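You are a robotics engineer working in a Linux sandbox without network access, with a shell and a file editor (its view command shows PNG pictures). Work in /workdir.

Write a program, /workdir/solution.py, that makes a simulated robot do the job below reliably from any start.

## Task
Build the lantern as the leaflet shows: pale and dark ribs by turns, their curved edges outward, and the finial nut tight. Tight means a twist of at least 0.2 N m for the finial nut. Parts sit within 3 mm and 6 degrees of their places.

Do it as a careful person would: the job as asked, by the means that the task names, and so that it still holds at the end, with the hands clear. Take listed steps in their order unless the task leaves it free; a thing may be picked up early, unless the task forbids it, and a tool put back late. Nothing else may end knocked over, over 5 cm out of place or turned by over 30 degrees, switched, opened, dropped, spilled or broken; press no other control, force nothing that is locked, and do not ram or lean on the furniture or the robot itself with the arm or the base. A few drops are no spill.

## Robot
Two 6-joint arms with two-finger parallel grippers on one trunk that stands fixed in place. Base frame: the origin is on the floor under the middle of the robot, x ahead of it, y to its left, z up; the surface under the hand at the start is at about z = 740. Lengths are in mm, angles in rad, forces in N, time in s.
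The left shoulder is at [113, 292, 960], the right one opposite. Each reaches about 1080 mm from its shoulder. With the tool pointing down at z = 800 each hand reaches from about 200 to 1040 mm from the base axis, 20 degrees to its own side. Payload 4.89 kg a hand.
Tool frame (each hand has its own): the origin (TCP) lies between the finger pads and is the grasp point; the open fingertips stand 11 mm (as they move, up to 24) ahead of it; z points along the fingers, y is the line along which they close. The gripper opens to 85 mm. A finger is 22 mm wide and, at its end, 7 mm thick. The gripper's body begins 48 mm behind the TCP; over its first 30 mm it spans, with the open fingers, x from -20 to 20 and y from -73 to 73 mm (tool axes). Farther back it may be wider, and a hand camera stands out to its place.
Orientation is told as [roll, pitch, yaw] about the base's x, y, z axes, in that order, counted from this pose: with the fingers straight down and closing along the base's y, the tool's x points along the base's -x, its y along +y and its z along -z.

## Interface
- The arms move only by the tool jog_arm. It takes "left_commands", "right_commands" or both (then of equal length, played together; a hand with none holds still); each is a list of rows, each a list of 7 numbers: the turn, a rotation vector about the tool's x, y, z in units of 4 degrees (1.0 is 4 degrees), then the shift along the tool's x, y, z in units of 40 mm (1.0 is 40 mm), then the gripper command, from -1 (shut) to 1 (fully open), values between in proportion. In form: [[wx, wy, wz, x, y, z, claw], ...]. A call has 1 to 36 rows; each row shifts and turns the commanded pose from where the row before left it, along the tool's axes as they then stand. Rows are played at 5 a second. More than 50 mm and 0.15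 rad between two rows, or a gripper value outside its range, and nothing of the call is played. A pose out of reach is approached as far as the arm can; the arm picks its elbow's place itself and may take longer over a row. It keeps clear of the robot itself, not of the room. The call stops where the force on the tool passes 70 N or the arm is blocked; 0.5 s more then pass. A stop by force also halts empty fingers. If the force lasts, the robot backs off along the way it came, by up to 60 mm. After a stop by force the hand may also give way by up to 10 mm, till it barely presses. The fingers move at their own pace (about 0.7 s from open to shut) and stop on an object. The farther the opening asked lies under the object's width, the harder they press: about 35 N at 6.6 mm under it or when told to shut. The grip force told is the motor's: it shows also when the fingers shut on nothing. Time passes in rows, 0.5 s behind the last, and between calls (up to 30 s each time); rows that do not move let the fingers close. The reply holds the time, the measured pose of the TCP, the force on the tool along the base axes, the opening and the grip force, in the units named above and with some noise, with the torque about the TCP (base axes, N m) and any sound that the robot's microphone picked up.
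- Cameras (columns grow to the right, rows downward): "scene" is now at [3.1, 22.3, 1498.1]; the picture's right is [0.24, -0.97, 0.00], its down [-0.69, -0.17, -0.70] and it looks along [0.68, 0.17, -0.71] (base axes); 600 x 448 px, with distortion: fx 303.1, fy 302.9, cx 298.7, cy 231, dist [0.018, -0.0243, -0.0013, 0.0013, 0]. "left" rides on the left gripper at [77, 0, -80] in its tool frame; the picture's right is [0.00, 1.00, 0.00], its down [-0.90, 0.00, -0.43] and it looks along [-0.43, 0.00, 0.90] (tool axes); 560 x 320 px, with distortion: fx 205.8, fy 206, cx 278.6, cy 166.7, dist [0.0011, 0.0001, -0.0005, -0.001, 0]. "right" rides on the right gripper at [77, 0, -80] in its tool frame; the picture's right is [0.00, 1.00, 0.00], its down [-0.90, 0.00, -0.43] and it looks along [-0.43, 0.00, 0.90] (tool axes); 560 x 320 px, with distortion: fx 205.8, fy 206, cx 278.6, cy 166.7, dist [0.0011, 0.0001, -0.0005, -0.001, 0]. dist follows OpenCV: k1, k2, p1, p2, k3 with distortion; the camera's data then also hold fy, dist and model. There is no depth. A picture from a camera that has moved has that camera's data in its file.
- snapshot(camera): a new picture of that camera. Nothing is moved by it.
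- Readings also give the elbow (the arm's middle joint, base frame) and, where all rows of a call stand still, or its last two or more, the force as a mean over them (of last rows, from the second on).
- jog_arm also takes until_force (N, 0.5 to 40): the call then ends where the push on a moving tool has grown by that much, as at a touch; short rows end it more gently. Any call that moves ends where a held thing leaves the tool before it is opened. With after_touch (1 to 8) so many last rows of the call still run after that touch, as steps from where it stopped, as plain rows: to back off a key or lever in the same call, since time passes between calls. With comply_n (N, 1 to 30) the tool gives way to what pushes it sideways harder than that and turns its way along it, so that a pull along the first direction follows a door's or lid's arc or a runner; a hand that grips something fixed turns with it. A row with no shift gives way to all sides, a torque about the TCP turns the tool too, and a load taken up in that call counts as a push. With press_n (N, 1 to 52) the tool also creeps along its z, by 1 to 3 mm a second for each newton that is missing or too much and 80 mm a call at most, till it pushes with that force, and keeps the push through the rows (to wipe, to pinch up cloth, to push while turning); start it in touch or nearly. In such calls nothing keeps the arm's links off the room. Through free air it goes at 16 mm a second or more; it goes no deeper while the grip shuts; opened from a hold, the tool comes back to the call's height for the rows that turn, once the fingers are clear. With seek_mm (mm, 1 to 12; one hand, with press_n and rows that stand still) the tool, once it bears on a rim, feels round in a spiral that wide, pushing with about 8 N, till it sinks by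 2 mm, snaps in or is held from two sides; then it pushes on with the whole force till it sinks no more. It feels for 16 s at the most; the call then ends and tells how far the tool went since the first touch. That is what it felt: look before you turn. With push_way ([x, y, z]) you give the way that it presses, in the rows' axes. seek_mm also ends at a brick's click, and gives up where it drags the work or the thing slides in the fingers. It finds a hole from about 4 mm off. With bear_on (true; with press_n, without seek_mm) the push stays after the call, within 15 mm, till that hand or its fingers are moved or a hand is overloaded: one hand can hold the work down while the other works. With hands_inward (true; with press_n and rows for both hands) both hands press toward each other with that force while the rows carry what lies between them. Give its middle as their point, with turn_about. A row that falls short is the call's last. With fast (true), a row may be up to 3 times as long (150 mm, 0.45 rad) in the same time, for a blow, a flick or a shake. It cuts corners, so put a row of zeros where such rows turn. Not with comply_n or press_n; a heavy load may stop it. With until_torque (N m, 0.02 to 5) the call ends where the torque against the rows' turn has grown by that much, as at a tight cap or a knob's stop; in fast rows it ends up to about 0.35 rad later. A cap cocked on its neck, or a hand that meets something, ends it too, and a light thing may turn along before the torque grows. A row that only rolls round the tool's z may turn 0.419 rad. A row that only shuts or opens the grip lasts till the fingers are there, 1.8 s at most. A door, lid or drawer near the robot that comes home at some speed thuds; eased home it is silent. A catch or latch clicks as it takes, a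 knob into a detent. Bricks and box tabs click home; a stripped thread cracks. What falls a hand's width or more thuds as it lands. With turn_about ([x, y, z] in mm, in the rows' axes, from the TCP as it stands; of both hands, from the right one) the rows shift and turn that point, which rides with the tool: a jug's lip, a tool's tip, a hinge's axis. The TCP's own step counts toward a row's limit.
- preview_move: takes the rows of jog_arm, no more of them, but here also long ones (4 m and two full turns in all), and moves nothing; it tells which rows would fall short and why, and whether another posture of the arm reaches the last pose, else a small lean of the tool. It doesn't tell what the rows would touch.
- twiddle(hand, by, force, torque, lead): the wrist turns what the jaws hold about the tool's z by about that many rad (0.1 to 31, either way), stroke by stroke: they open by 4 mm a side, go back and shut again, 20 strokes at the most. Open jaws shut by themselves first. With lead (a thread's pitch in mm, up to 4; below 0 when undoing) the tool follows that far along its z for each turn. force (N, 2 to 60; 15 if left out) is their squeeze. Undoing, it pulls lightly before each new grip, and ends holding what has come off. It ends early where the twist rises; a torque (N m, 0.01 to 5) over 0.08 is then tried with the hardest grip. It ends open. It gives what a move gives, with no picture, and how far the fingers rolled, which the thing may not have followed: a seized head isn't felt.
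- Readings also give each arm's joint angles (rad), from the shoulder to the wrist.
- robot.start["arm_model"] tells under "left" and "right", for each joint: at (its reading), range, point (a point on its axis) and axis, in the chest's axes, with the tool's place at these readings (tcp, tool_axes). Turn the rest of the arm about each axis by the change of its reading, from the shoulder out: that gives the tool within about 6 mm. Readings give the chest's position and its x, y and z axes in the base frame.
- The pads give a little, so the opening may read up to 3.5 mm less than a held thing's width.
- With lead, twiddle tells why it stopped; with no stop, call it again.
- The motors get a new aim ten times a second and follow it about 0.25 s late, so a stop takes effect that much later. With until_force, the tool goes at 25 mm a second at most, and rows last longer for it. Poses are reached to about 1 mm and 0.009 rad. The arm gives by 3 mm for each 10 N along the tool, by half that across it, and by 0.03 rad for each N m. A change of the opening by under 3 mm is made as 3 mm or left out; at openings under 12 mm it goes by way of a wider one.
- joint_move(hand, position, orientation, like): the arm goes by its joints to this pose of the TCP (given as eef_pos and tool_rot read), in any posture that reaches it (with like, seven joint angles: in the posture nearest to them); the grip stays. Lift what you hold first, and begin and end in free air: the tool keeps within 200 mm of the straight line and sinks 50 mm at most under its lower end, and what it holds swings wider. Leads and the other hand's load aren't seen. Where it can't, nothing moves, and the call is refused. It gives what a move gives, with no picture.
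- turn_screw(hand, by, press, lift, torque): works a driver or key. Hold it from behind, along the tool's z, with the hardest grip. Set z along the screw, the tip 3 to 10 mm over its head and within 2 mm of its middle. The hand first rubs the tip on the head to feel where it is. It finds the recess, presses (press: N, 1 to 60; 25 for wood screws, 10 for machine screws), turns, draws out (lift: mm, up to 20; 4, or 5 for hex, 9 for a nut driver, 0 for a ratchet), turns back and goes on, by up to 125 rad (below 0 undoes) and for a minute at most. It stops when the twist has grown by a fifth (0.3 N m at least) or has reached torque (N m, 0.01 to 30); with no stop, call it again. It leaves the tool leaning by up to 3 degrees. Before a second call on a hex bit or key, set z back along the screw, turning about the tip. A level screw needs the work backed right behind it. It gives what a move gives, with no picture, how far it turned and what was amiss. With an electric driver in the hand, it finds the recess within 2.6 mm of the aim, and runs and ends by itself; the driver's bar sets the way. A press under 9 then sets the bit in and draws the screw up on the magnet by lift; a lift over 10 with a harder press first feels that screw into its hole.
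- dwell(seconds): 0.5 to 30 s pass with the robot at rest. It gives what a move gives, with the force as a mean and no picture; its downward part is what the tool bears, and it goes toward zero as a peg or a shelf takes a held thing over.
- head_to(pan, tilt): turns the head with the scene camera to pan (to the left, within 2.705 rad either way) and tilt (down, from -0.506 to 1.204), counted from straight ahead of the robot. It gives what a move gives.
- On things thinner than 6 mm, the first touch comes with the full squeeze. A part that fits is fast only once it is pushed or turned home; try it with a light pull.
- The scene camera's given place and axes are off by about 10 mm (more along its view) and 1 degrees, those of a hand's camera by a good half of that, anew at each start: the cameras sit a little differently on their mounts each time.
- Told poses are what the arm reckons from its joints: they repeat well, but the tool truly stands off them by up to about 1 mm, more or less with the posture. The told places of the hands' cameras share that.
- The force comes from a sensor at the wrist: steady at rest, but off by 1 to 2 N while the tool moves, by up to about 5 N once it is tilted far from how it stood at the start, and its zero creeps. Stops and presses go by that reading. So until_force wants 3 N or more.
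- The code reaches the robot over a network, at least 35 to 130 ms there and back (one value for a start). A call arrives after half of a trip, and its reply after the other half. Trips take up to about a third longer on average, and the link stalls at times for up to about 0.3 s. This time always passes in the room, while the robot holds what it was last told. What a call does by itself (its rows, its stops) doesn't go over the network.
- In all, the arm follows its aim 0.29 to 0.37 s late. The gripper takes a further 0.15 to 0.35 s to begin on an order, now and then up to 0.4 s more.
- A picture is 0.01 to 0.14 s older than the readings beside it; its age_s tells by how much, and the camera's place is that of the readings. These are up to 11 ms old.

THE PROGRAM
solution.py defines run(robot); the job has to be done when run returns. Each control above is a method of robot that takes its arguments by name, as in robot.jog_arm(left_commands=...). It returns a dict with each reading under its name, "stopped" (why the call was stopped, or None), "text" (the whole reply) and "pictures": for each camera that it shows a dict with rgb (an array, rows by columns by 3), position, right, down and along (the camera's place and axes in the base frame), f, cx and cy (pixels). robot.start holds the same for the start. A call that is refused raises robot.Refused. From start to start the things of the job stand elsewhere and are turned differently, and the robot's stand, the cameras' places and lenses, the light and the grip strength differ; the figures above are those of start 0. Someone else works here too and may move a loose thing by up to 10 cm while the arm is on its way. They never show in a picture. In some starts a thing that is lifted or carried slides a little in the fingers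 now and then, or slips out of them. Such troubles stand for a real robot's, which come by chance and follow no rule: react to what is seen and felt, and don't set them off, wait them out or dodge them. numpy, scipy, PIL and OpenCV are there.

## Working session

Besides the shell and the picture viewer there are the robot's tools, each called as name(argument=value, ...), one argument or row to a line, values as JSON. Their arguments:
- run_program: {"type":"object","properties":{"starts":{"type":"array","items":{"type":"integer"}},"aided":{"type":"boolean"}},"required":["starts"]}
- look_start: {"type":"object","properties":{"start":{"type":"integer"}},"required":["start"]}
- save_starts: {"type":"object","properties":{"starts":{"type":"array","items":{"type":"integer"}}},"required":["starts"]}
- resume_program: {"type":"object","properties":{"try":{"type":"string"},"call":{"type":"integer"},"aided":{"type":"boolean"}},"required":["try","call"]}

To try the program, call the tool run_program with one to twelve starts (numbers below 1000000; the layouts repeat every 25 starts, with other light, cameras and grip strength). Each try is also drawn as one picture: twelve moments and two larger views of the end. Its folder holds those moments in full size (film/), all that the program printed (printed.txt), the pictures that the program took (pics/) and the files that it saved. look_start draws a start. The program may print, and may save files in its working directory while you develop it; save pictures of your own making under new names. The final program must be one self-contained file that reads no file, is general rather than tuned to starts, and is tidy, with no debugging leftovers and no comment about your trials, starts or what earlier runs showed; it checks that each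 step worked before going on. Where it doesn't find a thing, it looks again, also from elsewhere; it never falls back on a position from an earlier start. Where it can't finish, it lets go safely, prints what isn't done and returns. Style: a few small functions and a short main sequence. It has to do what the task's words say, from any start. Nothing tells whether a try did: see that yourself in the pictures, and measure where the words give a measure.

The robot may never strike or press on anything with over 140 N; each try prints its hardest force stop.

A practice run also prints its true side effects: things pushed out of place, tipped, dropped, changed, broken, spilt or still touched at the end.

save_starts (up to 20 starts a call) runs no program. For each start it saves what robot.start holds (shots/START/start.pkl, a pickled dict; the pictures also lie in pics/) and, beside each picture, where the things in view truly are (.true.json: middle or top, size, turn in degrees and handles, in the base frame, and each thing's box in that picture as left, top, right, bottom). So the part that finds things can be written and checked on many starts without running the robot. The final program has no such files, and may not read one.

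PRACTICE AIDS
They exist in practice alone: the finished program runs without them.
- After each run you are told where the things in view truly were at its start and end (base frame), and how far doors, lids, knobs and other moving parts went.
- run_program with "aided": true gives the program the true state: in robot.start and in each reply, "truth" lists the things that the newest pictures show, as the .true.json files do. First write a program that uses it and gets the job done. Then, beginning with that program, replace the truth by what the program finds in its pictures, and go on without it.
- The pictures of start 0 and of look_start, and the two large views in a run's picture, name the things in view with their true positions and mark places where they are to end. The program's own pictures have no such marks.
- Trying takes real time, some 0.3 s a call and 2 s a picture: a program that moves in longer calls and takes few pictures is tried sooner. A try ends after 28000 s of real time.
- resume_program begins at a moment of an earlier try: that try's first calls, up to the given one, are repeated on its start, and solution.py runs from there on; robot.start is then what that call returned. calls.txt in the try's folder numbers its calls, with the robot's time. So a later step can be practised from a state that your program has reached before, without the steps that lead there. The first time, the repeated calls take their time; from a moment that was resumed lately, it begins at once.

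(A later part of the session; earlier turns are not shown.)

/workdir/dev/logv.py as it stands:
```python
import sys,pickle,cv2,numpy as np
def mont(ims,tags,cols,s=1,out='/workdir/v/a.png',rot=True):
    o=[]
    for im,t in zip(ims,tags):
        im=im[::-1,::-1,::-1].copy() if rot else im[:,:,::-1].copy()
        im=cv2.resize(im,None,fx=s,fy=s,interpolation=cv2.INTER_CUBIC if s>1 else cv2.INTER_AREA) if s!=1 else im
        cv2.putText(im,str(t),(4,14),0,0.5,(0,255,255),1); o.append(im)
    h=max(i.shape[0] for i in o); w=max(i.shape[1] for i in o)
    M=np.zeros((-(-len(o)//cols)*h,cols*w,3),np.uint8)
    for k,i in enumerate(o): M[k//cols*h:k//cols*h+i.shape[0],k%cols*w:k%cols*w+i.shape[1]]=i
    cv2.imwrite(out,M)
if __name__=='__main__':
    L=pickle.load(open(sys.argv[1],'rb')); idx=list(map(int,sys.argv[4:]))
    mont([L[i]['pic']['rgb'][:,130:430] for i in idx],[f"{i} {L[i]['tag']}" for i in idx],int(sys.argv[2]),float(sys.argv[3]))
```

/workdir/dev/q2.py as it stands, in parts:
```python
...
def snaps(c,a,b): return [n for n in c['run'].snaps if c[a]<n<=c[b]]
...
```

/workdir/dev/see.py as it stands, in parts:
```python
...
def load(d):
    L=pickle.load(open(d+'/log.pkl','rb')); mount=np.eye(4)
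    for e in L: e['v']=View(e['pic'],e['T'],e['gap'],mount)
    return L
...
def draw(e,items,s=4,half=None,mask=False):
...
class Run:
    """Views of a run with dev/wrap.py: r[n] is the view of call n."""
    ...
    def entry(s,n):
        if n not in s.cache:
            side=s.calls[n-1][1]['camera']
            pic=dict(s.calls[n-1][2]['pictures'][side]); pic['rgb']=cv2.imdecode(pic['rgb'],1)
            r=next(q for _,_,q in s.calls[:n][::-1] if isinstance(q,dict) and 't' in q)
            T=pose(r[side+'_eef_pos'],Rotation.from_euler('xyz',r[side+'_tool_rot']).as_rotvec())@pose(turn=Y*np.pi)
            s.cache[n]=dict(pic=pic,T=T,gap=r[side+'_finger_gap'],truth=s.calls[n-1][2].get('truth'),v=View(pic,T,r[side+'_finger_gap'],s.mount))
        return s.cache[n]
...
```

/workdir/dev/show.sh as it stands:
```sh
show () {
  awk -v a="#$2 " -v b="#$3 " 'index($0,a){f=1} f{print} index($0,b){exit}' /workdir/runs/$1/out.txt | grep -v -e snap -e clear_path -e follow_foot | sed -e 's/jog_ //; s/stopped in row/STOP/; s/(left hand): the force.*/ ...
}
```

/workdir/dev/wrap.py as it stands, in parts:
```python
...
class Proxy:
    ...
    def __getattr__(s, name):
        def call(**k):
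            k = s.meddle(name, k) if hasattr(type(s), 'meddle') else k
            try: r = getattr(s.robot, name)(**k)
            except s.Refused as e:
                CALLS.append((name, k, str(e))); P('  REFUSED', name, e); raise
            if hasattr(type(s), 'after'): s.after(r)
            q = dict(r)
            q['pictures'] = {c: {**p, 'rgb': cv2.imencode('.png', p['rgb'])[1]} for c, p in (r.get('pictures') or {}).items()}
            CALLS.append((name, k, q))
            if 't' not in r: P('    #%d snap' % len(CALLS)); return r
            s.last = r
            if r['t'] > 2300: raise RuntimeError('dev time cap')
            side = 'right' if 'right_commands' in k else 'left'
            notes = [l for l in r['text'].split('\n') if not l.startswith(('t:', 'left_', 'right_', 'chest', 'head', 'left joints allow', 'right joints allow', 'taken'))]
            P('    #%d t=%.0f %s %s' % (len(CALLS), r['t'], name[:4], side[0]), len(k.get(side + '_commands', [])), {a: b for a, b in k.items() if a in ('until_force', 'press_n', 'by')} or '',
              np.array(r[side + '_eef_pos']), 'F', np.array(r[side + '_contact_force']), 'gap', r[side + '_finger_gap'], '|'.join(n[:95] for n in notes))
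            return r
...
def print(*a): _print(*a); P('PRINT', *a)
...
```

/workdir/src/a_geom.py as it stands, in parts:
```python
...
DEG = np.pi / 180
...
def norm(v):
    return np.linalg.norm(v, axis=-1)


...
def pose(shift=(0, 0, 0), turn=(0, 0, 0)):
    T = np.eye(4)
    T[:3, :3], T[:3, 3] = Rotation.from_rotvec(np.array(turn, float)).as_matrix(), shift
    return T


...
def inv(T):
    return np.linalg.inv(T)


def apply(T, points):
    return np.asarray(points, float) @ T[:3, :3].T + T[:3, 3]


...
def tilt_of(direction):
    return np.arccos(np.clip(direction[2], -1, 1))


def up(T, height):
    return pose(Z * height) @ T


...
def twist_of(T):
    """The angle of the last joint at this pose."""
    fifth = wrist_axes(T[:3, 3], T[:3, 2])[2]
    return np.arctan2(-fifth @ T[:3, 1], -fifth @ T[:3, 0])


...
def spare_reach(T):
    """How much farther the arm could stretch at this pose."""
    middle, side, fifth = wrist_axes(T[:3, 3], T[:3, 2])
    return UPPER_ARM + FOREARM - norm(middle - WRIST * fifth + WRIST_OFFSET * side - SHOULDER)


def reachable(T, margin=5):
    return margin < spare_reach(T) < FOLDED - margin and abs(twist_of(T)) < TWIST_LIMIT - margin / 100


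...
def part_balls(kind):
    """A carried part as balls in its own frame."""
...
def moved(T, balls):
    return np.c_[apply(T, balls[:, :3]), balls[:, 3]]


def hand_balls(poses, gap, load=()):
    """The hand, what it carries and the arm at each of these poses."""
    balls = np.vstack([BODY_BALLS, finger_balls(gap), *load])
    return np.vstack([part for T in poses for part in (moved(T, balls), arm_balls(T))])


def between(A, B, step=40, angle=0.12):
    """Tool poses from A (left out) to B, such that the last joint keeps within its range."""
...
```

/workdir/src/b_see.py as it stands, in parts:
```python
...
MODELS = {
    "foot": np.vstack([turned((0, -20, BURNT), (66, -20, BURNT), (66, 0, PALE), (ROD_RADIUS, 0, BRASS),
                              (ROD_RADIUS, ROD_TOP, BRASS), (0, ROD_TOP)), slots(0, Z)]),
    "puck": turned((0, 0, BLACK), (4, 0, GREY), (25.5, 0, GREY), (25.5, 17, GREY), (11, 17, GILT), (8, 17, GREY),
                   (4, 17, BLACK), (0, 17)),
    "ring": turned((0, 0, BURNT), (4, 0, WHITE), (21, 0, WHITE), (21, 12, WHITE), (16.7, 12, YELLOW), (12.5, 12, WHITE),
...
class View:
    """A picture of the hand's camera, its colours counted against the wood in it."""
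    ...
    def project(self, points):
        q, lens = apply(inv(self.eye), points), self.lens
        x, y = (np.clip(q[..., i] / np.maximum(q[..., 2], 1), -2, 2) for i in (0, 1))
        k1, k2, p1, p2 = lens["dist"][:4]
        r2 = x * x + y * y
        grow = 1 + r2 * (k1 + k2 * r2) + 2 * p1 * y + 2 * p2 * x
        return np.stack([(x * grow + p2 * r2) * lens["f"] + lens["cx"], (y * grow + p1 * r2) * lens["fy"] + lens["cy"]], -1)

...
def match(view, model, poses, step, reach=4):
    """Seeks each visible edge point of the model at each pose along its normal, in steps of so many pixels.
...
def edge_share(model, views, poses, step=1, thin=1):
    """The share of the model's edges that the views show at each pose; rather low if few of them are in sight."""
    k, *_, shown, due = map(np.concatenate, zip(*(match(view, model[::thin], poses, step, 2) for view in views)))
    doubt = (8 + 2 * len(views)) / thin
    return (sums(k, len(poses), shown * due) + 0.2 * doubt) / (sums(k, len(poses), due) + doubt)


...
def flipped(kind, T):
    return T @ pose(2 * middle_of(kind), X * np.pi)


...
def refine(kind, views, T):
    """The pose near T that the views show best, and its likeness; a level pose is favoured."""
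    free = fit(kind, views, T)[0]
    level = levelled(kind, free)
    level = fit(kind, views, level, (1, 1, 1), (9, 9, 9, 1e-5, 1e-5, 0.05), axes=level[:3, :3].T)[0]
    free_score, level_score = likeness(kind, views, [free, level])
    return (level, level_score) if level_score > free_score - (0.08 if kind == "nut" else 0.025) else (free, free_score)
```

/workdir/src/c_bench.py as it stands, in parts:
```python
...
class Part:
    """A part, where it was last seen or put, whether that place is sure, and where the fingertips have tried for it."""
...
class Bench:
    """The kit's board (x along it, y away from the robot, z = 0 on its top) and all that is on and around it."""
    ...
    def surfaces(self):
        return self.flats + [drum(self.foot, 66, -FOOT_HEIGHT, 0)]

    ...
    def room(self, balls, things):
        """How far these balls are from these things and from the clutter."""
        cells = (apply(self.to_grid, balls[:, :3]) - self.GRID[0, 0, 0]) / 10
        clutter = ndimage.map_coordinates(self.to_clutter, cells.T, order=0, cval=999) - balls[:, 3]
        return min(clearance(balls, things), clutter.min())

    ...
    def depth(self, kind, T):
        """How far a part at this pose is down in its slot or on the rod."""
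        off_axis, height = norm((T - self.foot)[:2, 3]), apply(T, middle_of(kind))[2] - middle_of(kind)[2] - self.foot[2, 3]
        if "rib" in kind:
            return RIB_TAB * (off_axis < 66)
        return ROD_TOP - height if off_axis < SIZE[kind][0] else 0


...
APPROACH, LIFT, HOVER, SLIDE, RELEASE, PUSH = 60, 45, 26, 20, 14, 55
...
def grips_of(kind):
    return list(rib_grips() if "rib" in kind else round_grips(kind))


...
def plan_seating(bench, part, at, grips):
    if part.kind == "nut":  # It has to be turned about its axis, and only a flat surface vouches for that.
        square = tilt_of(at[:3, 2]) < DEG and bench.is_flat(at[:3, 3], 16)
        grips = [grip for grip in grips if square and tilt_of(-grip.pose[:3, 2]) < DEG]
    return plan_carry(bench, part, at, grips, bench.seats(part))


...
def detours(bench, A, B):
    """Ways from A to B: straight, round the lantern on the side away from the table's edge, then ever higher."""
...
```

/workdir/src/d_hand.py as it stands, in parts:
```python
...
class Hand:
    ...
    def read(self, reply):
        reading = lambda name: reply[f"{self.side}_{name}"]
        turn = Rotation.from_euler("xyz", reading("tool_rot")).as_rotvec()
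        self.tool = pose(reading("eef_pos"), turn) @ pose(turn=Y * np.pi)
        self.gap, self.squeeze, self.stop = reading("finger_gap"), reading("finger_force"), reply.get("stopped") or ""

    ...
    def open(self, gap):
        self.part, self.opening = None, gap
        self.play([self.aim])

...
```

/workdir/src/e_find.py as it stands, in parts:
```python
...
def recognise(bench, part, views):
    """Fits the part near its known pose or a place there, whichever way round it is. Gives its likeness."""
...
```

```bash
cd /workdir; for s in 343 345; do echo == $s; sed -n '/^mount crown/,$p' runs/020_start$s/out.txt | grep -v -e snap -e clear_path -e follow_foot | sed -e 's/jog_ //; s/stopped in row/STOP/; s/(left hand): the force.*//; s/until_force/uf/; s/  */ /g' | cut -c1-170 | head -52; done
```

```text
== 343
mount crown
find crown
 #250 t=560 l 8 [751.1 58.3 925.8] F [ 0.4 -0.1 -0.3] gap 19.9 
 #252 t=563 l 10 [660.8 117.8 889.6] F [ 2. -0.7 -1.2] gap 19.9 
 recognise (0.1s) crown 0.75 [762. 59.1 749.7] tilt 7.0 x 21 ERR [-0.1 -0.8 1.6] true tilt 7 yaw 111.0
 plan_seating (0.1s) lean 5 width 28 open 48 at [764.5 56.5 782.1] tilt 177.9 x 141
take crown
 #254 t=566 l 11 [766. 54.7 842.5] F [-0.4 0.4 0. ] gap 19.9 
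 #255 t=568 l 1 [766. 54.9 842.6] F [-0.2 0.1 0. ] gap 48.1 
 shift_of (0.0s) crown 0.1 edges 0.70 ERR [-0.1 -0.8 1.6] true tilt 7 yaw 111.0
 #257 t=571 l 8 {'uf': 8} [764.7 56.7 782.5] F [0.1 0.2 0. ] gap 48.1 
 #258 t=572 l 1 [764.9 56.3 782.7] F [ 0. -0.4 0.1] gap 27.5 
 #259 t=575 l 4 {'uf': 20} [764.8 56.4 827.1] F [ 0.1 -0.1 -1.1] gap 27.5 
put
 INJECT drop at row 17 of 27
 #260 t=582 l 1 [738.5 244.8 999.9] F [ 0.5 0.1 -0.4] gap 0.0 
PRINT The crown: it slipped out of the fingers.
recover crown
 #261 t=583 l 1 [ 738.5 244.8 1000. ] F [ 0.5 -0.1 -0.3] gap 14.1 
 #262 t=586 l 5 {'uf': 15} [ 738.9 246.2 1060. ] F [ 0.2 -0.1 -0.5] gap 14.1 
find crown
 #263 t=588 l 4 [ 731.5 232. 1045. ] F [-0.1 -1.1 0.1] gap 14.1 
 #265 t=591 l 10 [ 633.9 183.9 1008.3] F [-0.7 -2.9 -0.5] gap 14.1 
 recognise (0.1s) crown 0.09 [736.7 242. 868. ] tilt 6.4 x 113 ERR [-32.7 176.9 121. ] true tilt 162 yaw -149.0
 seek_out (0.3s) crown 0.53 [772.5 65.4 753. ] tilt 19.4 x -13 ERR [ 3.5 -3.8 5.4] true tilt 162 yaw -149.0
 #267 t=593 l 6 [720. 31.6 927.1] F [-0.2 -1.5 -0.2] gap 14.1 
 #269 t=601 l 32 [832.9 166. 892.3] F [ 2.6 3.2 -0.8] gap 14.1 
 recognise (0.1s) crown 0.63 [771.1 64.3 761.4] tilt 17.8 x -14 ERR [ 3.3 -3.8 13.9] true tilt 162 yaw -149.0
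 plan_seating (0.1s) lean 20 width 28 open 48 at [777.5 58. 794.4] tilt 177.8 x 135
take crown
 #271 t=606 l 19 [776.2 60.1 854.9] F [ 0.4 -0.1 -0.3] gap 14.1 
 #272 t=607 l 1 [776.3 60.2 854.8] F [ 0.5 0.1 -0.1] gap 48.1 
 shift_of (0.0s) crown 0.1 edges 0.59 ERR [ 3.3 -3.8 13.9] true tilt 162 yaw -149.0
 #274 t=610 l 8 {'uf': 8} [777.6 58.4 795.1] F [0.6 0.5 0.3] gap 48.1 
 #275 t=612 l 1 [777.7 58.4 795.1] F [0.4 0.3 0.1] gap 0.0 
PRINT The crown: the fingers didn't shut on it.
recover crown
 #276 t=613 l 1 [777.7 58.4 795.1] F [0.6 0.5 0.4] gap 14.1 
 #277 t=616 l 4 {'uf': 15} [775.9 59.8 854.7] F [ 0.4 0.3 -1. ] gap 14.1 
find crown
 #278 t=618 l 5 [762.4 68.5 937.8] F [ 0.7 0.3 -0.9] gap 14.1 
 #280 t=621 l 10 [654.7 62.9 900.9] F [ 0.8 -1.9 -1. ] gap 14.1 
 recognise (0.1s) crown 0.60 [771. 64.5 761.3] tilt 17.8 x -14 ERR [ 3.1 -3.7 13.8] true tilt 162 yaw -149.0
 plan_seating (0.1s) lean 15 width 28 open 48 at [777.2 57.4 793.8] tilt 171.1 x 164
take crown
 #282 t=624 l 11 [774.8 48.8 853.5] F [-0.7 -0.8 0. ] gap 14.1 
 #283 t=626 l 1 [774.8 48.8 853.4] F [-0.7 -0.5 0. ] gap 48.1 
 shift_of (0.0s) crown 0.1 edges 0.54 ERR [ 3.1 -3.7 13.8] true tilt 162 yaw -149.0
 #285 t=629 l 8 {'uf': 8} [777.5 57.4 793. ] F [ 0.2 -0.1 -0.2] gap 48.1 
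 #286 t=631 l 1 [777.4 57.3 792.5] F [ 0. -0.2 -0.2] gap 0.0 
PRINT The crown: the fingers didn't shut on it.
recover crown
== 345
mount crown
find crown
 #240 t=556 l 10 [692.7 -8.6 922.3] F [-0.3 0.4 0.4] gap 20.0 
 #242 t=559 l 10 [603.2 51. 885.7] F [ 0.2 -0.1 0.6] gap 20.0 
 recognise (0.1s) crown 0.80 [705.4 -8.3 747.1] tilt 6.9 x 49 ERR [ 0.3 -0.1 -1. ] true tilt 7 yaw 49.0
 plan_seating (0.1s) lean 5 width 28 open 48 at [708. -10.8 779.6] tilt 178.1 x 139
take crown
 #244 t=562 l 11 [708.8 -12.2 840. ] F [-0.6 -0.1 0.3] gap 20.0 
 #245 t=564 l 1 [708.8 -12.2 840. ] F [-0.7 -0.2 0.2] gap 48.1 
 shift_of (0.0s) crown 0.3 edges 0.71 ERR [ 0.3 -0.1 -1. ] true tilt 7 yaw 49.0
 #247 t=567 l 8 {'uf': 8} [707.7 -10.6 780.1] F [-0.6 -0.1 0.6] gap 48.1 
 #248 t=569 l 1 [707.6 -10.6 780.1] F [-0.6 0.2 0.6] gap 28.1 
 #249 t=571 l 4 {'uf': 20} [707.6 -10.7 824.6] F [-0.4 0.6 -0.7] gap 28.1 
put
 INJECT drop at row 12 of 17
 #250 t=577 l 1 [ 727.3 291.4 1012.6] F [-0.5 -0.5 0. ] gap 0.0 
PRINT The crown: it slipped out of the fingers.
recover crown
 #251 t=579 l 1 [ 727.3 291.4 1012.5] F [-0.7 -0.7 0. ] gap 14.1 
 #252 t=582 l 5 {'uf': 15} [ 721.8 291.5 1072.3] F [-0.5 -0.4 -0.4] gap 14.1 
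find crown
 #253 t=583 l 3 [ 714.9 290.8 1059. ] F [-0.3 -0.2 0.3] gap 14.1 
 #255 t=586 l 10 [ 625.5 231.9 1022.7] F [0.1 0. 1.1] gap 14.1 
 recognise (0.1s) crown 0.16 [728. 291.2 883.5] tilt 0.3 x 90 ERR [ -9. 215.3 133.5] true tilt 180 yaw -61.0
 seek_out (1.4s) crown 0.35 [963.8 392.3 790.8] tilt 124.2 x -45 ERR [223.4 308.8 25.2] true tilt 180 yaw -61.0
 #257 t=593 l 19 [954. 396.1 951.5] F [-0.3 -0.2 0.4] gap 14.1 
 #259 t=596 l 10 [857.1 444.3 915. ] F [0.2 0.4 0.6] gap 14.1 
 recognise (0.1s) crown 0.12 [963.8 392.3 790.8] tilt 124.2 x -45 ERR [223.4 308.8 25.2] true tilt 180 yaw -61.0
 #261 t=600 l 16 [ 797. 401.7 1059.3] F [-0.1 0. 0. ] gap 14.1 
 #263 t=604 l 15 [ 882. 419.1 1058.9] F [-0.8 -0.1 0.4] gap 14.1 
 #265 t=606 l 7 [ 804.6 213.8 1058.9] F [-0.5 0. -0.4] gap 14.1 
 #267 t=608 l 7 [ 599.8 136. 1058. ] F [-0.2 0.1 0.1] gap 14.1 
 #269 t=613 l 16 [ 617.3 220.9 1058.1] F [-0.3 -0.7 0. ] gap 14.1 
 shift_of (0.1s) crown inf edges 0.12 ERR [223.4 308.8 25.2] true tilt 180 yaw -61.0
 seek_out (7.2s) crown 0.22 [926.9 274.8 799.3] tilt 63.3 x 48 ERR [195.7 192.1 43.8] true tilt 180 yaw -61.0
 shift_of (0.0s) roof 0.1 edges 0.86 ERR [ 0.7 0.5 -0.4] true tilt 15 yaw 137.0
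 shift_of (0.0s) nut 0.3 edges 0.70 ERR [ 0.8 -0.3 -1.6] true tilt 0 yaw -135.0
 #271 t=625 l 22 [920.4 268.9 969.5] F [-0.8 -0.1 0.5] gap 14.1 
 #273 t=628 l 10 [830.1 209.3 932.8] F [0.2 0.5 1.2] gap 14.1 
 recognise (0.1s) crown 0.17 [926.9 274.8 799.3] tilt 63.3 x 48 ERR [195.7 192.1 43.8] true tilt 180 yaw -61.0
 #275 t=632 l 14 [ 625.7 350.5 1022.5] F [0.5 0. 0.5] gap 14.1 
 #277 t=636 l 13 [ 728.1 352.7 1057.7] F [-1. 0. -0.2] gap 14.1 
 seek_out (3.1s) crown 0.43 [737.3 76.6 765.2] tilt 174.8 x -16 ERR [-0.6 0.5 -4.8] true tilt 180 yaw -61.0
 #279 t=642 l 11 [748.5 83. 920.2] F [-0.5 0.2 0.2] gap 14.1 
 #281 t=648 l 25 [724.3 77.4 920.2] F [0. 0. 0.4] gap 14.1 
 recognise (0.1s) crown 0.58 [736.9 75.3 769.7] tilt 180.0 x -16 ERR [-0.1 -0.7 -0.3] true tilt 180 yaw -61.0
 plan_seating (0.1s) None
 plan_seating (0.1s) lean 0 width 28 open 48 at [736.9 75.3 737.9] tilt 0.0 x 179
 plan_regrip (0.2s) None
 plan_handover (0.0s) None
PRINT File "solution.py", line 677, in room
 return min(clearance(balls, things), clutter.min())
```

```bash
cd /workdir; cat dev/r1.py; cat dev/q2.py; cat dev/r4.py; cat dev/ed.py
```

```text
exec(open('see.py').read())
# usage: r1.py run  first_call  count : shows crops around the true place of the loose rib
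import sys
def crop(r,n,c,size=260,s=1.5):
    e=r.entry(n); im=cv2.resize(e['pic']['rgb'],None,fx=s,fy=s,interpolation=cv2.INTER_CUBIC)
    return cv2.getRectSubPix(im,(size,size),tuple(map(float,e['v'].project(np.array(c,float))*s)))
def best_views(r,a,b,c,k):
    L=[n for n in r.snaps if a<=n<=b and r[n].shows(r[n].project(np.array([c],float)))[0]]
    return sorted(L,key=lambda n:norm(r[n].eye[:3,3]-c))[:k]
if __name__=='__main__':
    ims=[];tags=[]
    for name,a,b,c,k in eval(sys.argv[1]):
        r=Run(name)
        for n in best_views(r,a,b,c,k): ims.append(crop(r,n,c)); tags.append('%s %d'%(name[-3:],n))
    mont(ims,tags,int(sys.argv[2]))
exec(open('see.py').read())
CASES=[]
for d in sorted(glob.glob('/workdir/runs/017_*')):
    r=Run(d); seen=[]
    for c in r.extra['cases']:
        if 'pose' not in c: continue
        t=c['truth']
        if any(norm(np.array(t['centre'])-s)<3 for s in seen): continue
        seen.append(np.array(t['centre'])); c['run']=r; c['name']=d[-3:]+':%d'%c['a']; CASES.append(c)
def snaps(c,a,b): return [n for n in c['run'].snaps if c[a]<n<=c[b]]
def bench_at(r,n):
    s=r.extra['state'][n]; b=Bench(s['board']); b.foot=s['foot']; b.right_hand=s['right']; b.to_clutter=r.extra['clutter'].astype(float)
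    for p in s['parts']:
        q=Part(p['kind'],p['pose']); q.__dict__.update(p); b.parts.append(q)
    return b
if __name__=='__main__':
    ims=[];tags=[]
    for i,c in enumerate(CASES):
        t=c['truth']; T=c['pose']
        print(i,c['name'],c['kind'][:4],'truth',t['centre'],t['tilt'],t['yaw'],'fit err',apply(T,middle_of(c['kind'])+3.5*X)-t['centre'],'tilt %.0f'%tilt(T),'y.z %.2f'%T[2,1],'from drop %.0f'%norm((apply(c['guess'],Z*62)-t['centre'])[:2]))
        e=c['run'].entry(snaps(c,'c','d')[0]); im=cv2.resize(e['pic']['rgb'],None,fx=1.4,fy=1.4,interpolation=cv2.INTER_CUBIC)
        ims.append(cv2.getRectSubPix(im,(250,250),tuple(map(float,e['v'].project(np.array(t['centre'],float))*1.4)))); tags.append(i)
    mont(ims,tags,6)
exec(open('see.py').read())
# r4.py run name... : prints the truth of these things whenever it changes
r=Run(sys.argv[1]); last={}
for i,(n,k,q) in enumerate(r.calls):
    if not isinstance(q,dict): continue
    for t in q.get('truth') or []:
        if any(a in t['name'] for a in sys.argv[2:]):
            v=np.r_[t['centre'],t['tilt'],t['yaw']]
            if t['name'] not in last or np.abs(v-last[t['name']]).max()>1.5: print(i+1,q.get('t'),t['name'],v); last[t['name']]=v
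def sub(p,a,b):
    p='/workdir/'+p; s=open(p).read(); assert s.count(a)==1,(p,a,s.count(a)); open(p,'w').write(s.replace(a,b))
def func(p,name,new):
    """replaces a top-level function or a method"""
    import re
    p='/workdir/'+p; s=open(p).read(); m=re.search(r'^( *)def %s\(.*\n(?:(?:\1 +.*)?\n)*'%name,s,re.M); assert m,name
    old=m.group(0).rstrip('\n'); new=new.strip('\n')
    open(p,'w').write(s[:m.start()]+(new+s[m.start()+len(old):] if new else s[m.end():]))
```

```bash
cd /workdir; f () { grep -v -e snap -e follow_foot | sed -e 's/jog_ //; s/stopped in row/STOP/; s/(left hand): the force.*//; s/until_force/uf/; s/  */ /g' | cut -c1-190; }; for s in 340 341; do echo == $s; grep -n "PRINT\|INJECT\|^mount" runs/020_start$s/out.txt | tr '\n' ';'; echo; done; grep -B14 -A22 "no clear way" runs/020_start340/out.txt | f | head -60
```

```text
== 340
50:mount puck;72:  INJECT drop at row 7 of 14;74:PRINT The puck: it slipped out of the fingers.;126:mount ring;168:mount shade;190:  INJECT drop at row 13 of 16;192:PRINT The shade: it slipped out of the fingers.;205:mount pale rib;237:mount pale rib;268:mount pale rib;297:mount pale rib;326:mount dark rib;358:mount dark rib;387:mount dark rib;419:mount dark rib;447:mount crown;486:mount roof;508:  INJECT drop at row 8 of 20;510:PRINT The roof: it slipped out of the fingers.;569:PRINT The roof: there is no clear way for the hand.;575:PRINT The roof: the left hand was held up.;625:mount nut;672:PRINT The lantern is built and its nut is tight.;
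== 341
50:mount puck;72:  INJECT drop at row 15 of 23;74:PRINT The puck: it slipped out of the fingers.;129:PRINT The puck: there is no way to grip it.;142:mount ring;182:mount shade;204:  INJECT drop at row 3 of 16;206:PRINT The shade: it slipped out of the fingers.;239:PRINT The shade: there is no clear way for the hand.;298:mount pale rib;328:mount pale rib;356:mount pale rib;390:mount pale rib;420:mount dark rib;448:mount dark rib;476:mount dark rib;505:mount dark rib;533:mount crown;572:mount roof;594:  INJECT drop at row 8 of 16;596:PRINT The roof: it slipped out of the fingers.;670:PRINT The roof: there is no clear way for the hand.;676:PRINT The roof: the left hand was held up.;683:PRINT The roof: it slipped out of the fingers.;772:mount nut;817:PRINT The lantern is built and its nut is tight.;
 recognise (0.1s) roof 0.82 [817.6 254.5 751.2] tilt 0.0 x 17 ERR [-0.4 0.5 1.2] true tilt 0 yaw 116.0
 plan_seating (3.4s) lean 25 width 58 open 78 at [817.9 254.4 774.8] tilt 155.0 x -28
take roof
 clear_path (0.0s) [840. 242. 829.]
 #295 t=636 l 16 [840.2 243.1 829. ] F [ 0.3 -0.9 0.9] gap 14.1 
 #296 t=637 l 1 [840.1 242.9 829.2] F [ 0.5 -0.8 0.8] gap 78.4 
 shift_of (0.0s) roof 1.2 edges 0.54 ERR [-0.4 0.5 1.2] true tilt 0 yaw 116.0
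 #298 t=640 l 8 {'uf': 8} [818.6 254.7 775.1] F [ 0.5 -0.1 1.6] gap 78.4 
 #299 t=643 l 1 [818.6 254.7 775.3] F [ 0.6 -0.8 1.5] gap 57.3 
 #300 t=645 l 4 {'uf': 20} [818.1 254.7 820.3] F [ 0.4 -0.3 0.4] gap 57.3 
put
PRINT The roof: there is no clear way for the hand.
recover roof
set_down
 #301 t=653 l 14 {'uf': 20} [816. 255.8 975.4] F [ 0.1 -0.3 1.2] gap 57.3 left hand out of reach, approached as far as the arm can: row 11 (row 11: joint 3 at its end (1
 #302 t=659 l 25 [613.4 157.3 974.7] F [ 0.1 -0.1 -0.6] gap 57.3 
 #303 t=660 l 3 [613.4 157.5 974.8] F [ 0. -0.1 -0.6] gap 57.3 
PRINT The roof: the left hand was held up.
recover roof
set_down
 #304 t=663 l 4 {'uf': 20} [ 613.4 157.8 1028.9] F [ 0.1 -0.6 -1.1] gap 57.3 
 #305 t=664 l 2 [ 613.6 156.9 1028.6] F [ 0.3 -0.2 -0.3] gap 57.3 
 #306 t=672 l 36 {'uf': 5} [614.6 156.4 888.7] F [-0.4 -0.1 0.4] gap 57.3 
 #307 t=678 l 35 {'uf': 5} [614.2 156. 785. ] F [-0.4 -0.9 0.2] gap 57.3 STOP 29 
 #308 t=680 l 1 [614.2 156.1 785.1] F [-0.4 -0.6 0.5] gap 72.0 
 #309 t=682 l 4 {'uf': 15} [614.4 156.1 844.7] F [-0.7 -0.1 -0.3] gap 72.0 
find roof
 clear_path (0.0s) [597. 156. 939.]
 #310 t=684 l 4 [597.4 156.9 939.1] F [-0.4 -0.9 0.2] gap 72.0 
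 clear_path (0.0s) [507. 97. 903.]
 #312 t=687 l 10 [506.7 97.6 902.9] F [-0.3 0.1 -0.5] gap 72.0 
```

```bash
cd /workdir; cat > dev/u1.py <<'E'
exec(open('/workdir/dev/see.py').read())
def bench_at(r,n):
    s=r.extra['state'][n]; b=Bench(s['board']); b.foot=s['foot']; b.right_hand=s['right']; b.to_clutter=r.extra['clutter'].astype(float)
    for p in s['parts']:
        q=Part(p['kind'],p['pose']); q.__dict__.update(p); b.parts.append(q)
    return b
def tool_at(r,n,side='left'):
    q=r.calls[n-1][2]; return pose(q[side+'_eef_pos'],Rotation.from_euler('xyz',q[side+'_tool_rot']).as_rotvec())@pose(turn=Y*np.pi)
def describe(T): return '%s tilt %.1f x %.0f' % (T[:3, 3], tilt_of(T[:3, 2]) / DEG, np.arctan2(T[1, 0], T[0, 0]) / DEG)
E
cat > dev/u2.py <<'E'
exec(open('/workdir/dev/u1.py').read())
r=Run('020_start340'); b=bench_at(r,297); part=[p for p in b.parts if p.kind=='roof'][0]
grip,opening,target=plan_seating(b,part,part.pose,grips_of('roof'))
A=tool_at(r,300); B=up(target,b.depth('roof',target)+HOVER)@grip.pose
print(describe(A),describe(B),twist_of(A),twist_of(B),spare_reach(A),spare_reach(B))
balls=moved(inv(grip.pose),part_balls('roof')); load=[balls,moved(pose(-SLIDE*B[2,:3]),balls)]
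things=b.things(part)+b.surfaces(); room=lambda T:b.room(hand_balls([T],57,load),things)
print(room(A),room(B))
for path in list(detours(b,A,B)):
    poses=[T for ends in zip([A]+path,path) for T in between(*ends,12,.08)]
    if len(path)<4: print(len(path),path[0][:3,3],'reach',all(reachable(T,2) for T in poses),'min room %.1f'%min(map(room,poses)),'spare',min(map(spare_reach,poses)),max(map(spare_reach,poses)),np.array([room(T) for T in poses[:8]]))
print(r.calls[300][2]['text'])
E
python3 dev/u2.py
```

```text
[818.1 254.7 820.3] tilt 155.1 x -28 [729.09 290.5  978.67] tilt 155.0 x 179 2.7766225989639612 -0.023590794116327633 35.33298317310857 303.4433670270047
2.8198081108955453 21.232601520919026
1 [729.09 290.5  978.67] reach True min room -11.3 spare 42.352517157892294 303.4433670270047 [ 4.81  0.61 -1.96 -4.24 -8.06 -8.53 -8.63 -8.32]
3 [803.44 257.9  978.67] reach True min room -5.3 spare 10.398786447369957 303.4433670270047 [ 5.9   5.2   4.58  4.07  1.3  -2.04 -5.33 -4.66]
3 [ 793.67  260.03 1003.67] reach True min room -5.8 spare 10.862010996246227 303.4433670270047 [ 5.57  4.63  3.92  3.5   0.53 -2.93 -5.69 -5.85]
3 [ 783.9   262.16 1028.67] reach True min room -5.3 spare 10.427312061754037 303.4433670270047 [ 5.32  4.25  3.58  2.33 -0.06 -3.64 -4.88 -5.32]
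3 [ 764.36  266.42 1063.67] reach True min room -5.5 spare 13.753294030999996 303.4433670270047 [ 4.91  3.73  2.27  0.04 -1.35 -3.72 -4.81 -5.5 ]
3 [ 744.82  270.68 1103.67] reach True min room -5.5 spare 12.57796107167485 303.4433670270047 [ 4.7   3.55  1.29 -1.26 -2.23 -3.95 -5.55 -5.52]
3 [ 715.51  277.07 1153.67] reach True min room -5.9 spare 11.849533693762396 303.4433670270047 [ 4.43  2.99  0.02 -1.27 -3.68 -5.53 -5.79 -4.92]
3 [ 676.43  285.59 1208.67] reach True min room -6.0 spare 11.760525244471296 303.4433670270047 [ 4.13  1.9  -1.62 -3.2  -5.38 -5.98 -5.45 -4.61]
t: 653.0
left_eef_pos: [816.0, 255.8, 975.4]
left_tool_rot: [0.004, -0.433, 2.653]
left_contact_force: [0.1, -0.3, 1.2]
left_moment: [-0.02, -0.05, 0.01]
left_finger_gap: 57.3
left_finger_force: 33.3
left_joint angles: [0.091, 1.218, 0.0, 0.019, 0.836, 1.731, 2.777]
left_elbow: [457.0, 377.0, 1107.0]
left hand out of reach, approached as far as the arm can: row 11 (row 11: joint 3 at its end (1 is at the shoulder); short by 9.0 mm and 0.0 rad)
right_eef_pos: [399.9, -399.8, 1100.7]
right_tool_rot: [0.002, 0.005, 0.0]
right_contact_force: [-0.3, 0.5, 0.8]
right_moment: [-0.07, -0.02, -0.02]
right_finger_gap: 85.1
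right_finger_force: 0.2
right_joint angles: [-0.346, -0.431, 0.0, 2.009, 1.573, 1.571, -0.346]
right_elbow: [-104.8, -353.1, 1346.2]
left joints allow a turn about the tool's z of: [5.76, -0.175]
chest position: [-0.2, -0.1, 959.9]
chest axes: [[1.0, 0.0, 0.0], [0.0, 1.0, 0.0], [0.0, 0.0, 1.0]]
head pan, tilt: [0.26, 0.771]
```

```bash
cd /workdir; f () { grep -v -e snap -e follow_foot -e clear_path | sed -e 's/jog_ //; s/stopped in row/STOP/; s/(left hand): the force.*//; s/until_force/uf/; s/  */ /g' | cut -c1-170; }; grep -c hand_over runs/020*/out.txt; sed -n '72,141p' runs/020_start341/out.txt | f | grep -v "^ #"; echo; sed -n '225,245p;655,700p' runs/020_start341/out.txt | f
```

```text
runs/020_start340/out.txt:0
runs/020_start341/out.txt:1
runs/020_start342/out.txt:0
runs/020_start343/out.txt:0
runs/020_start345/out.txt:0
runs/020_start346/out.txt:0
runs/020_start347/out.txt:1
runs/020_start348/out.txt:1
 INJECT drop at row 15 of 23
PRINT The puck: it slipped out of the fingers.
recover puck
find puck
 recognise (0.1s) puck 0.83 [726.4 321.6 775.9] tilt 0.0 x 83 ERR [ 0.4 -0.4 0.4] true tilt 0 yaw 10.0
 plan_seating (0.2s) lean 40 width 51 open 71 at [723.9 327.6 800.9] tilt 140.0 x 113
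take puck
 shift_of (0.0s) puck 0.4 edges 0.74 ERR [ 0.4 -0.4 0.4] true tilt 0 yaw 10.0
put
 look_in_hand (0.0s) [728.6 290.1 955.3] tilt 0.3 x 135 ERR [ 1.5 -0.9 -0.2] true tilt 0 yaw 62.0
lower
 look_in_hand (0.0s) [729.9 289.8 832.5] tilt 0.2 x 135 ERR [ 1.9 -0.2 -1. ] true tilt 0 yaw 62.0
find puck
 recognise (0.1s) puck 0.83 [728.6 289.8 793.1] tilt 180.0 x -131 ERR [ 0.6 -0.2 0.6] true tilt 0 yaw 63.0
 plan_seating (0.1s) None
 plan_seating (0.1s) lean 40 width 51 open 71 at [732.9 294.6 768.1] tilt 40.0 x 49
 plan_regrip (0.2s) None
 plan_handover (2.2s) None
 plan_push (2.2s) None
PRINT The puck: there is no way to grip it.
recover puck
find puck
 recognise (0.1s) puck 0.82 [728.3 289.7 776.1] tilt 0.0 x -128 ERR [ 0.3 -0.3 0.6] true tilt 0 yaw 63.0

 recognise (0.1s) shade 0.48 [1114.5 344.9 771.4] tilt 90.0 x 126 ERR [-3.1 3. 1.4] true tilt 90 yaw 125.0
 plan_seating (0.3s) lean 50 width 59 open 68 at [1040.6 292.2 780.2] tilt 139.5 x -138
take shade
 #112 t=250 l 13 [1006.1 273.9 826.2] F [1.7 1.9 1.2] gap 14.0 
 #113 t=252 l 1 [1006.1 273.9 826.3] F [1.4 2.1 1.3] gap 68.8 
 shift_of (0.0s) shade 2.8 edges 0.32 ERR [-3.1 3. 1.4] true tilt 90 yaw 125.0
 #115 t=256 l 8 {'uf': 8} [1039.9 292.4 780.7] F [1. 1. 0.7] gap 68.8 
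 #116 t=258 l 1 [1039.9 292.5 780.7] F [1.2 1.1 0.8] gap 60.0 
 #117 t=260 l 4 {'uf': 20} [1040. 292.9 825.8] F [ 1.3 1.7 -0.6] gap 60.0 
put
PRINT The shade: there is no clear way for the hand.
recover shade
set_down
 #118 t=270 l 14 {'uf': 20} [1040.4 292.3 1029.5] F [1.4 1.7 0. ] gap 60.0 
 #119 t=274 l 13 [ 578.8 225.4 1030. ] F [ 0.7 0.5 -0.8] gap 60.0 
 #120 t=282 l 36 {'uf': 5} [578.8 225.5 889.9] F [ 0.1 0. -0.5] gap 60.0 
 #121 t=285 l 35 {'uf': 5} [578.9 225.8 840.3] F [ 0.1 0.2 -1.3] gap 59.5 STOP 15 
 #342 t=775 l 35 [835.1 311.5 941.1] F [-0.5 -1.2 -1.4] gap 14.0 
 recognise (0.1s) roof 0.74 [798.2 260.1 768.3] tilt 37.7 x 8 ERR [ 0.5 -0.4 1. ] true tilt 38 yaw -60.0
 plan_seating (1.3s) lean 15 width 58 open 78 at [811.4 254.9 786.5] tilt 157.2 x 152
take roof
 #344 t=782 l 25 [833. 248.1 841.5] F [-0.2 0.3 -0.8] gap 14.0 
 #345 t=784 l 1 [833.2 248.2 841.4] F [ 0.1 1. -1.4] gap 78.5 
 shift_of (0.0s) roof 0.3 edges 0.63 ERR [ 0.5 -0.4 1. ] true tilt 38 yaw -60.0
 #347 t=787 l 8 {'uf': 8} [811.5 255.3 786. ] F [ 0.4 0.3 -0.9] gap 78.0 
 #348 t=790 l 1 [811. 255.2 785.7] F [ 0.4 0.3 -0.2] gap 58.0 
 #349 t=792 l 4 {'uf': 20} [811.4 255. 831. ] F [ 1.6 0.5 -2.7] gap 58.0 
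put
PRINT The roof: there is no clear way for the hand.
recover roof
set_down
 #350 t=800 l 14 {'uf': 20} [ 809.2 256. 1006.7] F [ 0.6 0. -1.4] gap 57.5 left hand out of reach, approached as far as the arm can: row 13 (row 13: joint 3 at its end (1
 #351 t=803 l 7 [ 594.7 245.9 1006.4] F [ 1.2 0. -1.4] gap 57.2 
 #352 t=804 l 3 [ 594.9 245.8 1006.3] F [ 1.2 0. -1.3] gap 57.2 
PRINT The roof: the left hand was held up.
recover roof
set_down
 #353 t=806 l 2 {'uf': 20} [ 595. 246. 1029.] F [ 1. 0.8 -2.2] gap 57.2 
 #354 t=807 l 2 [ 597.2 244.5 1029.3] F [ 1.4 0.5 -1.1] gap 57.2 
 #355 t=815 l 36 {'uf': 5} [597.1 244.5 888.8] F [ 1.2 1. -0.3] gap 57.2 
 #356 t=819 l 35 {'uf': 5} [597.3 245.2 825.1] F [ 0.5 0.4 -0.5] gap 36.0 STOP 17 (left hand): the held thing left the tool; the commanded pose is now the meas
PRINT The roof: it slipped out of the fingers.
recover roof
 #357 t=820 l 1 [597.4 245.2 825.2] F [ 1.5 1.1 -1. ] gap 50.5 
 #358 t=824 l 5 {'uf': 15} [597.1 244.9 884.9] F [ 1. 1. -1.4] gap 50.5 
find roof
 #359 t=825 l 4 [581.1 245.2 934.8] F [ 1.5 0.5 -1.3] gap 50.5 
 #361 t=828 l 10 [490.7 185.8 898.7] F [2. 2.1 0.9] gap 50.5 
 recognise (0.1s) roof 0.31 [591.2 245.3 758.3] tilt 14.7 x 31 ERR [36. -5.8 8. ] true tilt 180 yaw -127.0
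 seek_out (0.2s) roof 0.62 [560. 250.7 760.3] tilt 11.3 x 6 ERR [-0.2 -0.7 10.1] true tilt 180 yaw -127.0
 #363 t=832 l 12 [557.3 188.6 935.4] F [ 1.2 1.2 -0.6] gap 50.5 
```

```bash
cd /workdir; cat > dev/u3.py <<'E'
import re,glob,sys
for f in sorted(glob.glob('/workdir/runs/%s/out.txt'%sys.argv[1])):
    last=None
    for l in open(f):
        m=re.match(r' +#(\d+)',l)
        if m: last=m[1]
        m=re.match(r' +recognise \S+ (puck|ring|roof|crown|nut) (\S+) (\[.*?\]) tilt (\S+) x \S+ ERR (\[.*?\]) true tilt (\d+)',l)
        if m and float(m[2])>.35 and (abs(float(m[4])-int(m[6]))>8 or int(m[6])>60): print(f[14:26],last,*m.groups())
E
python3 dev/u3.py '0[12]*' | awk '!s[$1 $3 $NF]++ || 1' | cut -c1-120 | awk '{k=$1 $3; if (c[k]++<4) print}'
```

```text
016_start305 282 nut 0.77 [650.9 249.3 772.2] 179.5 [-0.  -0.8 -1.8] 0
019_start336 447 nut 0.67 [478.9 279.7 741.1] 0.3 [-0.2  0.7 -0.9] 14
020_start341 63 puck 0.83 [728.6 289.8 793.1] 180.0 [ 0.6 -0.2  0.6] 0
020_start341 366 roof 0.85 [558.7 251.  770.8] 180.0 [ 0.7 -0.  -1.2] 180
020_start343 270 crown 0.63 [771.1  64.3 761.4] 17.8 [ 3.3 -3.8 13.9] 162
020_start343 281 crown 0.60 [771.   64.5 761.3] 17.8 [ 3.1 -3.7 13.8] 162
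020_start343 292 crown 0.58 [771.1  64.2 761.3] 17.6 [ 3.2 -3.9 13.8] 162
020_start343 303 crown 0.60 [771.1  64.2 761.5] 17.7 [ 3.3 -3.9 14.1] 162
020_start345 282 crown 0.58 [736.9  75.3 769.7] 180.0 [-0.1 -0.7 -0.3] 180
020_start347 84 ring 0.86 [653.6 272.2 761.7] 180.0 [-0.4  0.2 -0.3] 180
020_start348 79 ring 0.83 [666.  297.8 762.5] 180.0 [ 1.  -0.2  0.5] 180
```

```bash
cd /workdir; cat > dev/u4.py <<'E'
exec(open('/workdir/dev/u1.py').read())
import re
out=[]
for d in sorted(glob.glob('/workdir/runs/01[6-9]_*')+glob.glob('/workdir/runs/02*_*')):
    if not os.path.exists(d+'/log.pkl'): continue
    r=Run(d); snaps=[]
    if 'state' not in r.extra: continue
    for l in open(d+'/out.txt'):
        m=re.match(r' +#(\d+) snap',l)
        if m: snaps.append(int(m[1]))
        m=re.match(r' +recognise \S+ (puck|ring|roof|crown|nut) (\S+) \[(.*?)\] tilt (\S+) x (\S+) ERR \[(.*?)\] true tilt (\d+)',l)
        if m and float(m[2])>.35 and norm(np.array(m[6].split(),float))<20:
            out.append(dict(run=d[14:],kind=m[1],snaps=snaps[-2:],p=np.array(m[3].split(),float),tilt=float(m[4]),x=float(m[5]),true=int(m[7]),
              views=[(r.entry(n)['pic'],r.entry(n)['T'],r.entry(n)['gap']) for n in snaps[-2:]],mount=r.mount,state=r.extra['state'][snaps[-1]],truth=r.entry(snaps[-1])['truth'] or r.entry(snaps[-2])['truth']))
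pickle.dump(out,open('/workdir/dev/recog.pkl','wb')); print(len(out))
E
python3 dev/u4.py; cat > dev/u5.py <<'E'
exec(open('/workdir/dev/u1.py').read())
C=pickle.load(open('/workdir/dev/recog.pkl','rb'))
def setup(c):
    s=c['state']; b=Bench(s['board']); b.foot=s['foot']; b.right_hand=s['right']
    for p in s['parts']:
        q=Part(p['kind'],p['pose']); q.__dict__.update(p); b.parts.append(q)
    return b,next(p for p in b.parts if p.kind==c['kind']),[View(*v,c['mount']) for v in c['views']]
if __name__=='__main__':
  for kind,(lo,hi,z) in dict(puck=(7,12,17),ring=(12,17,12)).items():
    M=MODELS[kind]; rr=norm(M[:,:2]); mark=M[(rr>lo)&(rr<hi)]
    rows=[];ims=[];tags=[]
    for c in C:
        if c['kind']!=kind: continue
        b,part,views=setup(c); recognise(b,part,views); T=part.pose
        if T[2,2]<0: T=flipped(kind,T)
        U,su=refine(kind,views,T); D,sd=refine(kind,views,flipped(kind,T))
        rows.append((c['true'],su,sd,edge_share(mark,views,U[None])[0],U[2,3]))
        if rows[-1][3]<.45 or c['true']>90:
            ims+= [cv2.getRectSubPix(cv2.resize(v.lens['rgb'],None,fx=3,fy=3,interpolation=cv2.INTER_CUBIC),(170,170),tuple(map(float,3*v.project(part.middle)))) for v in views]; tags+=['%s %d'%(c['run'][-3:],c['true']),'%.2f'%rows[-1][3]]
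    rows=np.array(rows); print(kind,len(rows)); u=rows[rows[:,0]<90]
    print(' upright: su-sd',np.percentile(u[:,1]-u[:,2],[0,5,25,50,100]),'mark',np.percentile(u[:,3],[0,5,25,50,100])); print(rows[rows[:,0]>90])
    if ims: mont(ims[:24],tags[:24],8); os.rename('/workdir/v/a.png','/workdir/v/%s.png'%kind)
E
python3 dev/u5.py
```

```text
258
puck 74
 upright: su-sd [-0.06 -0.04 -0.    0.01  0.1 ] mark [0.61 0.65 0.68 0.72 0.81]
[]
ring 68
 upright: su-sd [-0.02 -0.01  0.03  0.07  0.22] mark [0.61 0.67 0.74 0.77 0.87]
[[180.     0.49   0.86   0.04 749.74]
 [180.     0.47   0.83   0.05 750.85]]
```

```bash
cd /workdir; cat > dev/u6.py <<'E'
import re,glob,sys,numpy as np,collections
S=collections.defaultdict(list)
for f in sorted(glob.glob('/workdir/runs/%s/out.txt'%sys.argv[1])):
    for l in open(f):
        m=re.match(r' +recognise \S+ ([a-z ]+) ([\d.]+) (\[.*?\]) tilt (\S+) x \S+ ERR \[(.*?)\] true tilt (\d+)',l)
        if m:
            e=np.linalg.norm(np.array(m[5].split(),float)); ok=e<5 and (abs(float(m[4])-int(m[6]))<10 or 'shade' in m[1])
            S[m[1],ok].append(float(m[2]))
for k in sorted(S): print(k,len(S[k]),np.percentile(S[k],[0,2,10,50,90,100]).round(2))
E
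python3 dev/u6.py '0[12][089]*'; grep -h "INJECT" -A2 runs/020*/out.txt | grep PRINT | sort | uniq -c
```

```text
('crown', np.False_) 19 [0.09 0.1  0.15 0.58 0.6  0.63]
('crown', True) 24 [0.58 0.64 0.71 0.74 0.81 0.82]
('dark rib', np.False_) 20 [0.03 0.03 0.04 0.09 0.38 0.42]
('dark rib', True) 78 [0.39 0.41 0.47 0.53 0.65 0.77]
('nut', False) 1 [0.67 0.67 0.67 0.67 0.67 0.67]
('nut', True) 23 [0.67 0.67 0.68 0.71 0.74 0.74]
('pale rib', np.False_) 128 [0.08 0.11 0.12 0.22 0.3  0.41]
('pale rib', True) 138 [0.28 0.46 0.49 0.6  0.73 0.8 ]
('puck', np.False_) 3 [0.06 0.06 0.08 0.14 0.69 0.83]
('puck', True) 48 [0.75 0.77 0.79 0.81 0.85 0.89]
('ring', np.False_) 4 [0.03 0.03 0.04 0.08 0.16 0.19]
('ring', True) 44 [0.69 0.72 0.73 0.8  0.88 0.91]
('roof', np.False_) 8 [0.03 0.03 0.04 0.08 0.17 0.31]
('roof', True) 26 [0.51 0.61 0.72 0.8  0.86 0.87]
('shade', np.False_) 5 [0.06 0.07 0.09 0.21 0.51 0.51]
('shade', True) 42 [0.35 0.4  0.49 0.7  0.75 0.76]
      3 PRINT The crown: it slipped out of the fingers.
      5 PRINT The puck: it slipped out of the fingers.
      3 PRINT The ring: it slipped out of the fingers.
      3 PRINT The roof: it slipped out of the fingers.
      2 PRINT The shade: it slipped out of the fingers.
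```

```bash
cd /workdir; cat > dev/u7.py <<'E'
exec(open('/workdir/dev/u5.py').read().split("if __name__")[0])
ims=[];tags=[]
for c in C:
    if c['kind']=='crown' and c['true']>90 and c['snaps'][-1] in (270,281,282):
        b,part,views=setup(c); recognise(b,part,views); T=part.pose
        if T[2,2]>0: T=T@pose(Z*6,X*np.pi)
        D,sd=refine('crown',views,T); U,su=refine('crown',views,D@pose(Z*6,X*np.pi)); print(c['run'],sd,su,describe(D),[t['centre'] for t in c['truth'] if 'crown' in t['name']],apply(D,Z*10))
        for v in views: ims.append(draw(dict(v=v,pic=v.lens),[('crown',D)],3,210)); tags.append(c['run'][-3:])
mont(ims,tags,3)
E
python3 dev/u7.py
```

```text
020_start343 0.7129981504132742 0.6319702391590738 [772.43  63.09 766.95] tilt 162.1 x -14 [[770.0, 66.0, 757.0]] [770.26  65.26 757.44]
020_start343 0.6857044896903939 0.6041466587480184 [772.21  63.24 767.03] tilt 162.2 x -13 [[770.0, 66.0, 757.0]] [770.07  65.42 757.51]
020_start345 0.5835594043054072 0.508438996959949 [736.87  75.34 769.69] tilt 180.0 x -16 [[737.0, 76.0, 760.0]] [736.87  75.34 759.69]
```

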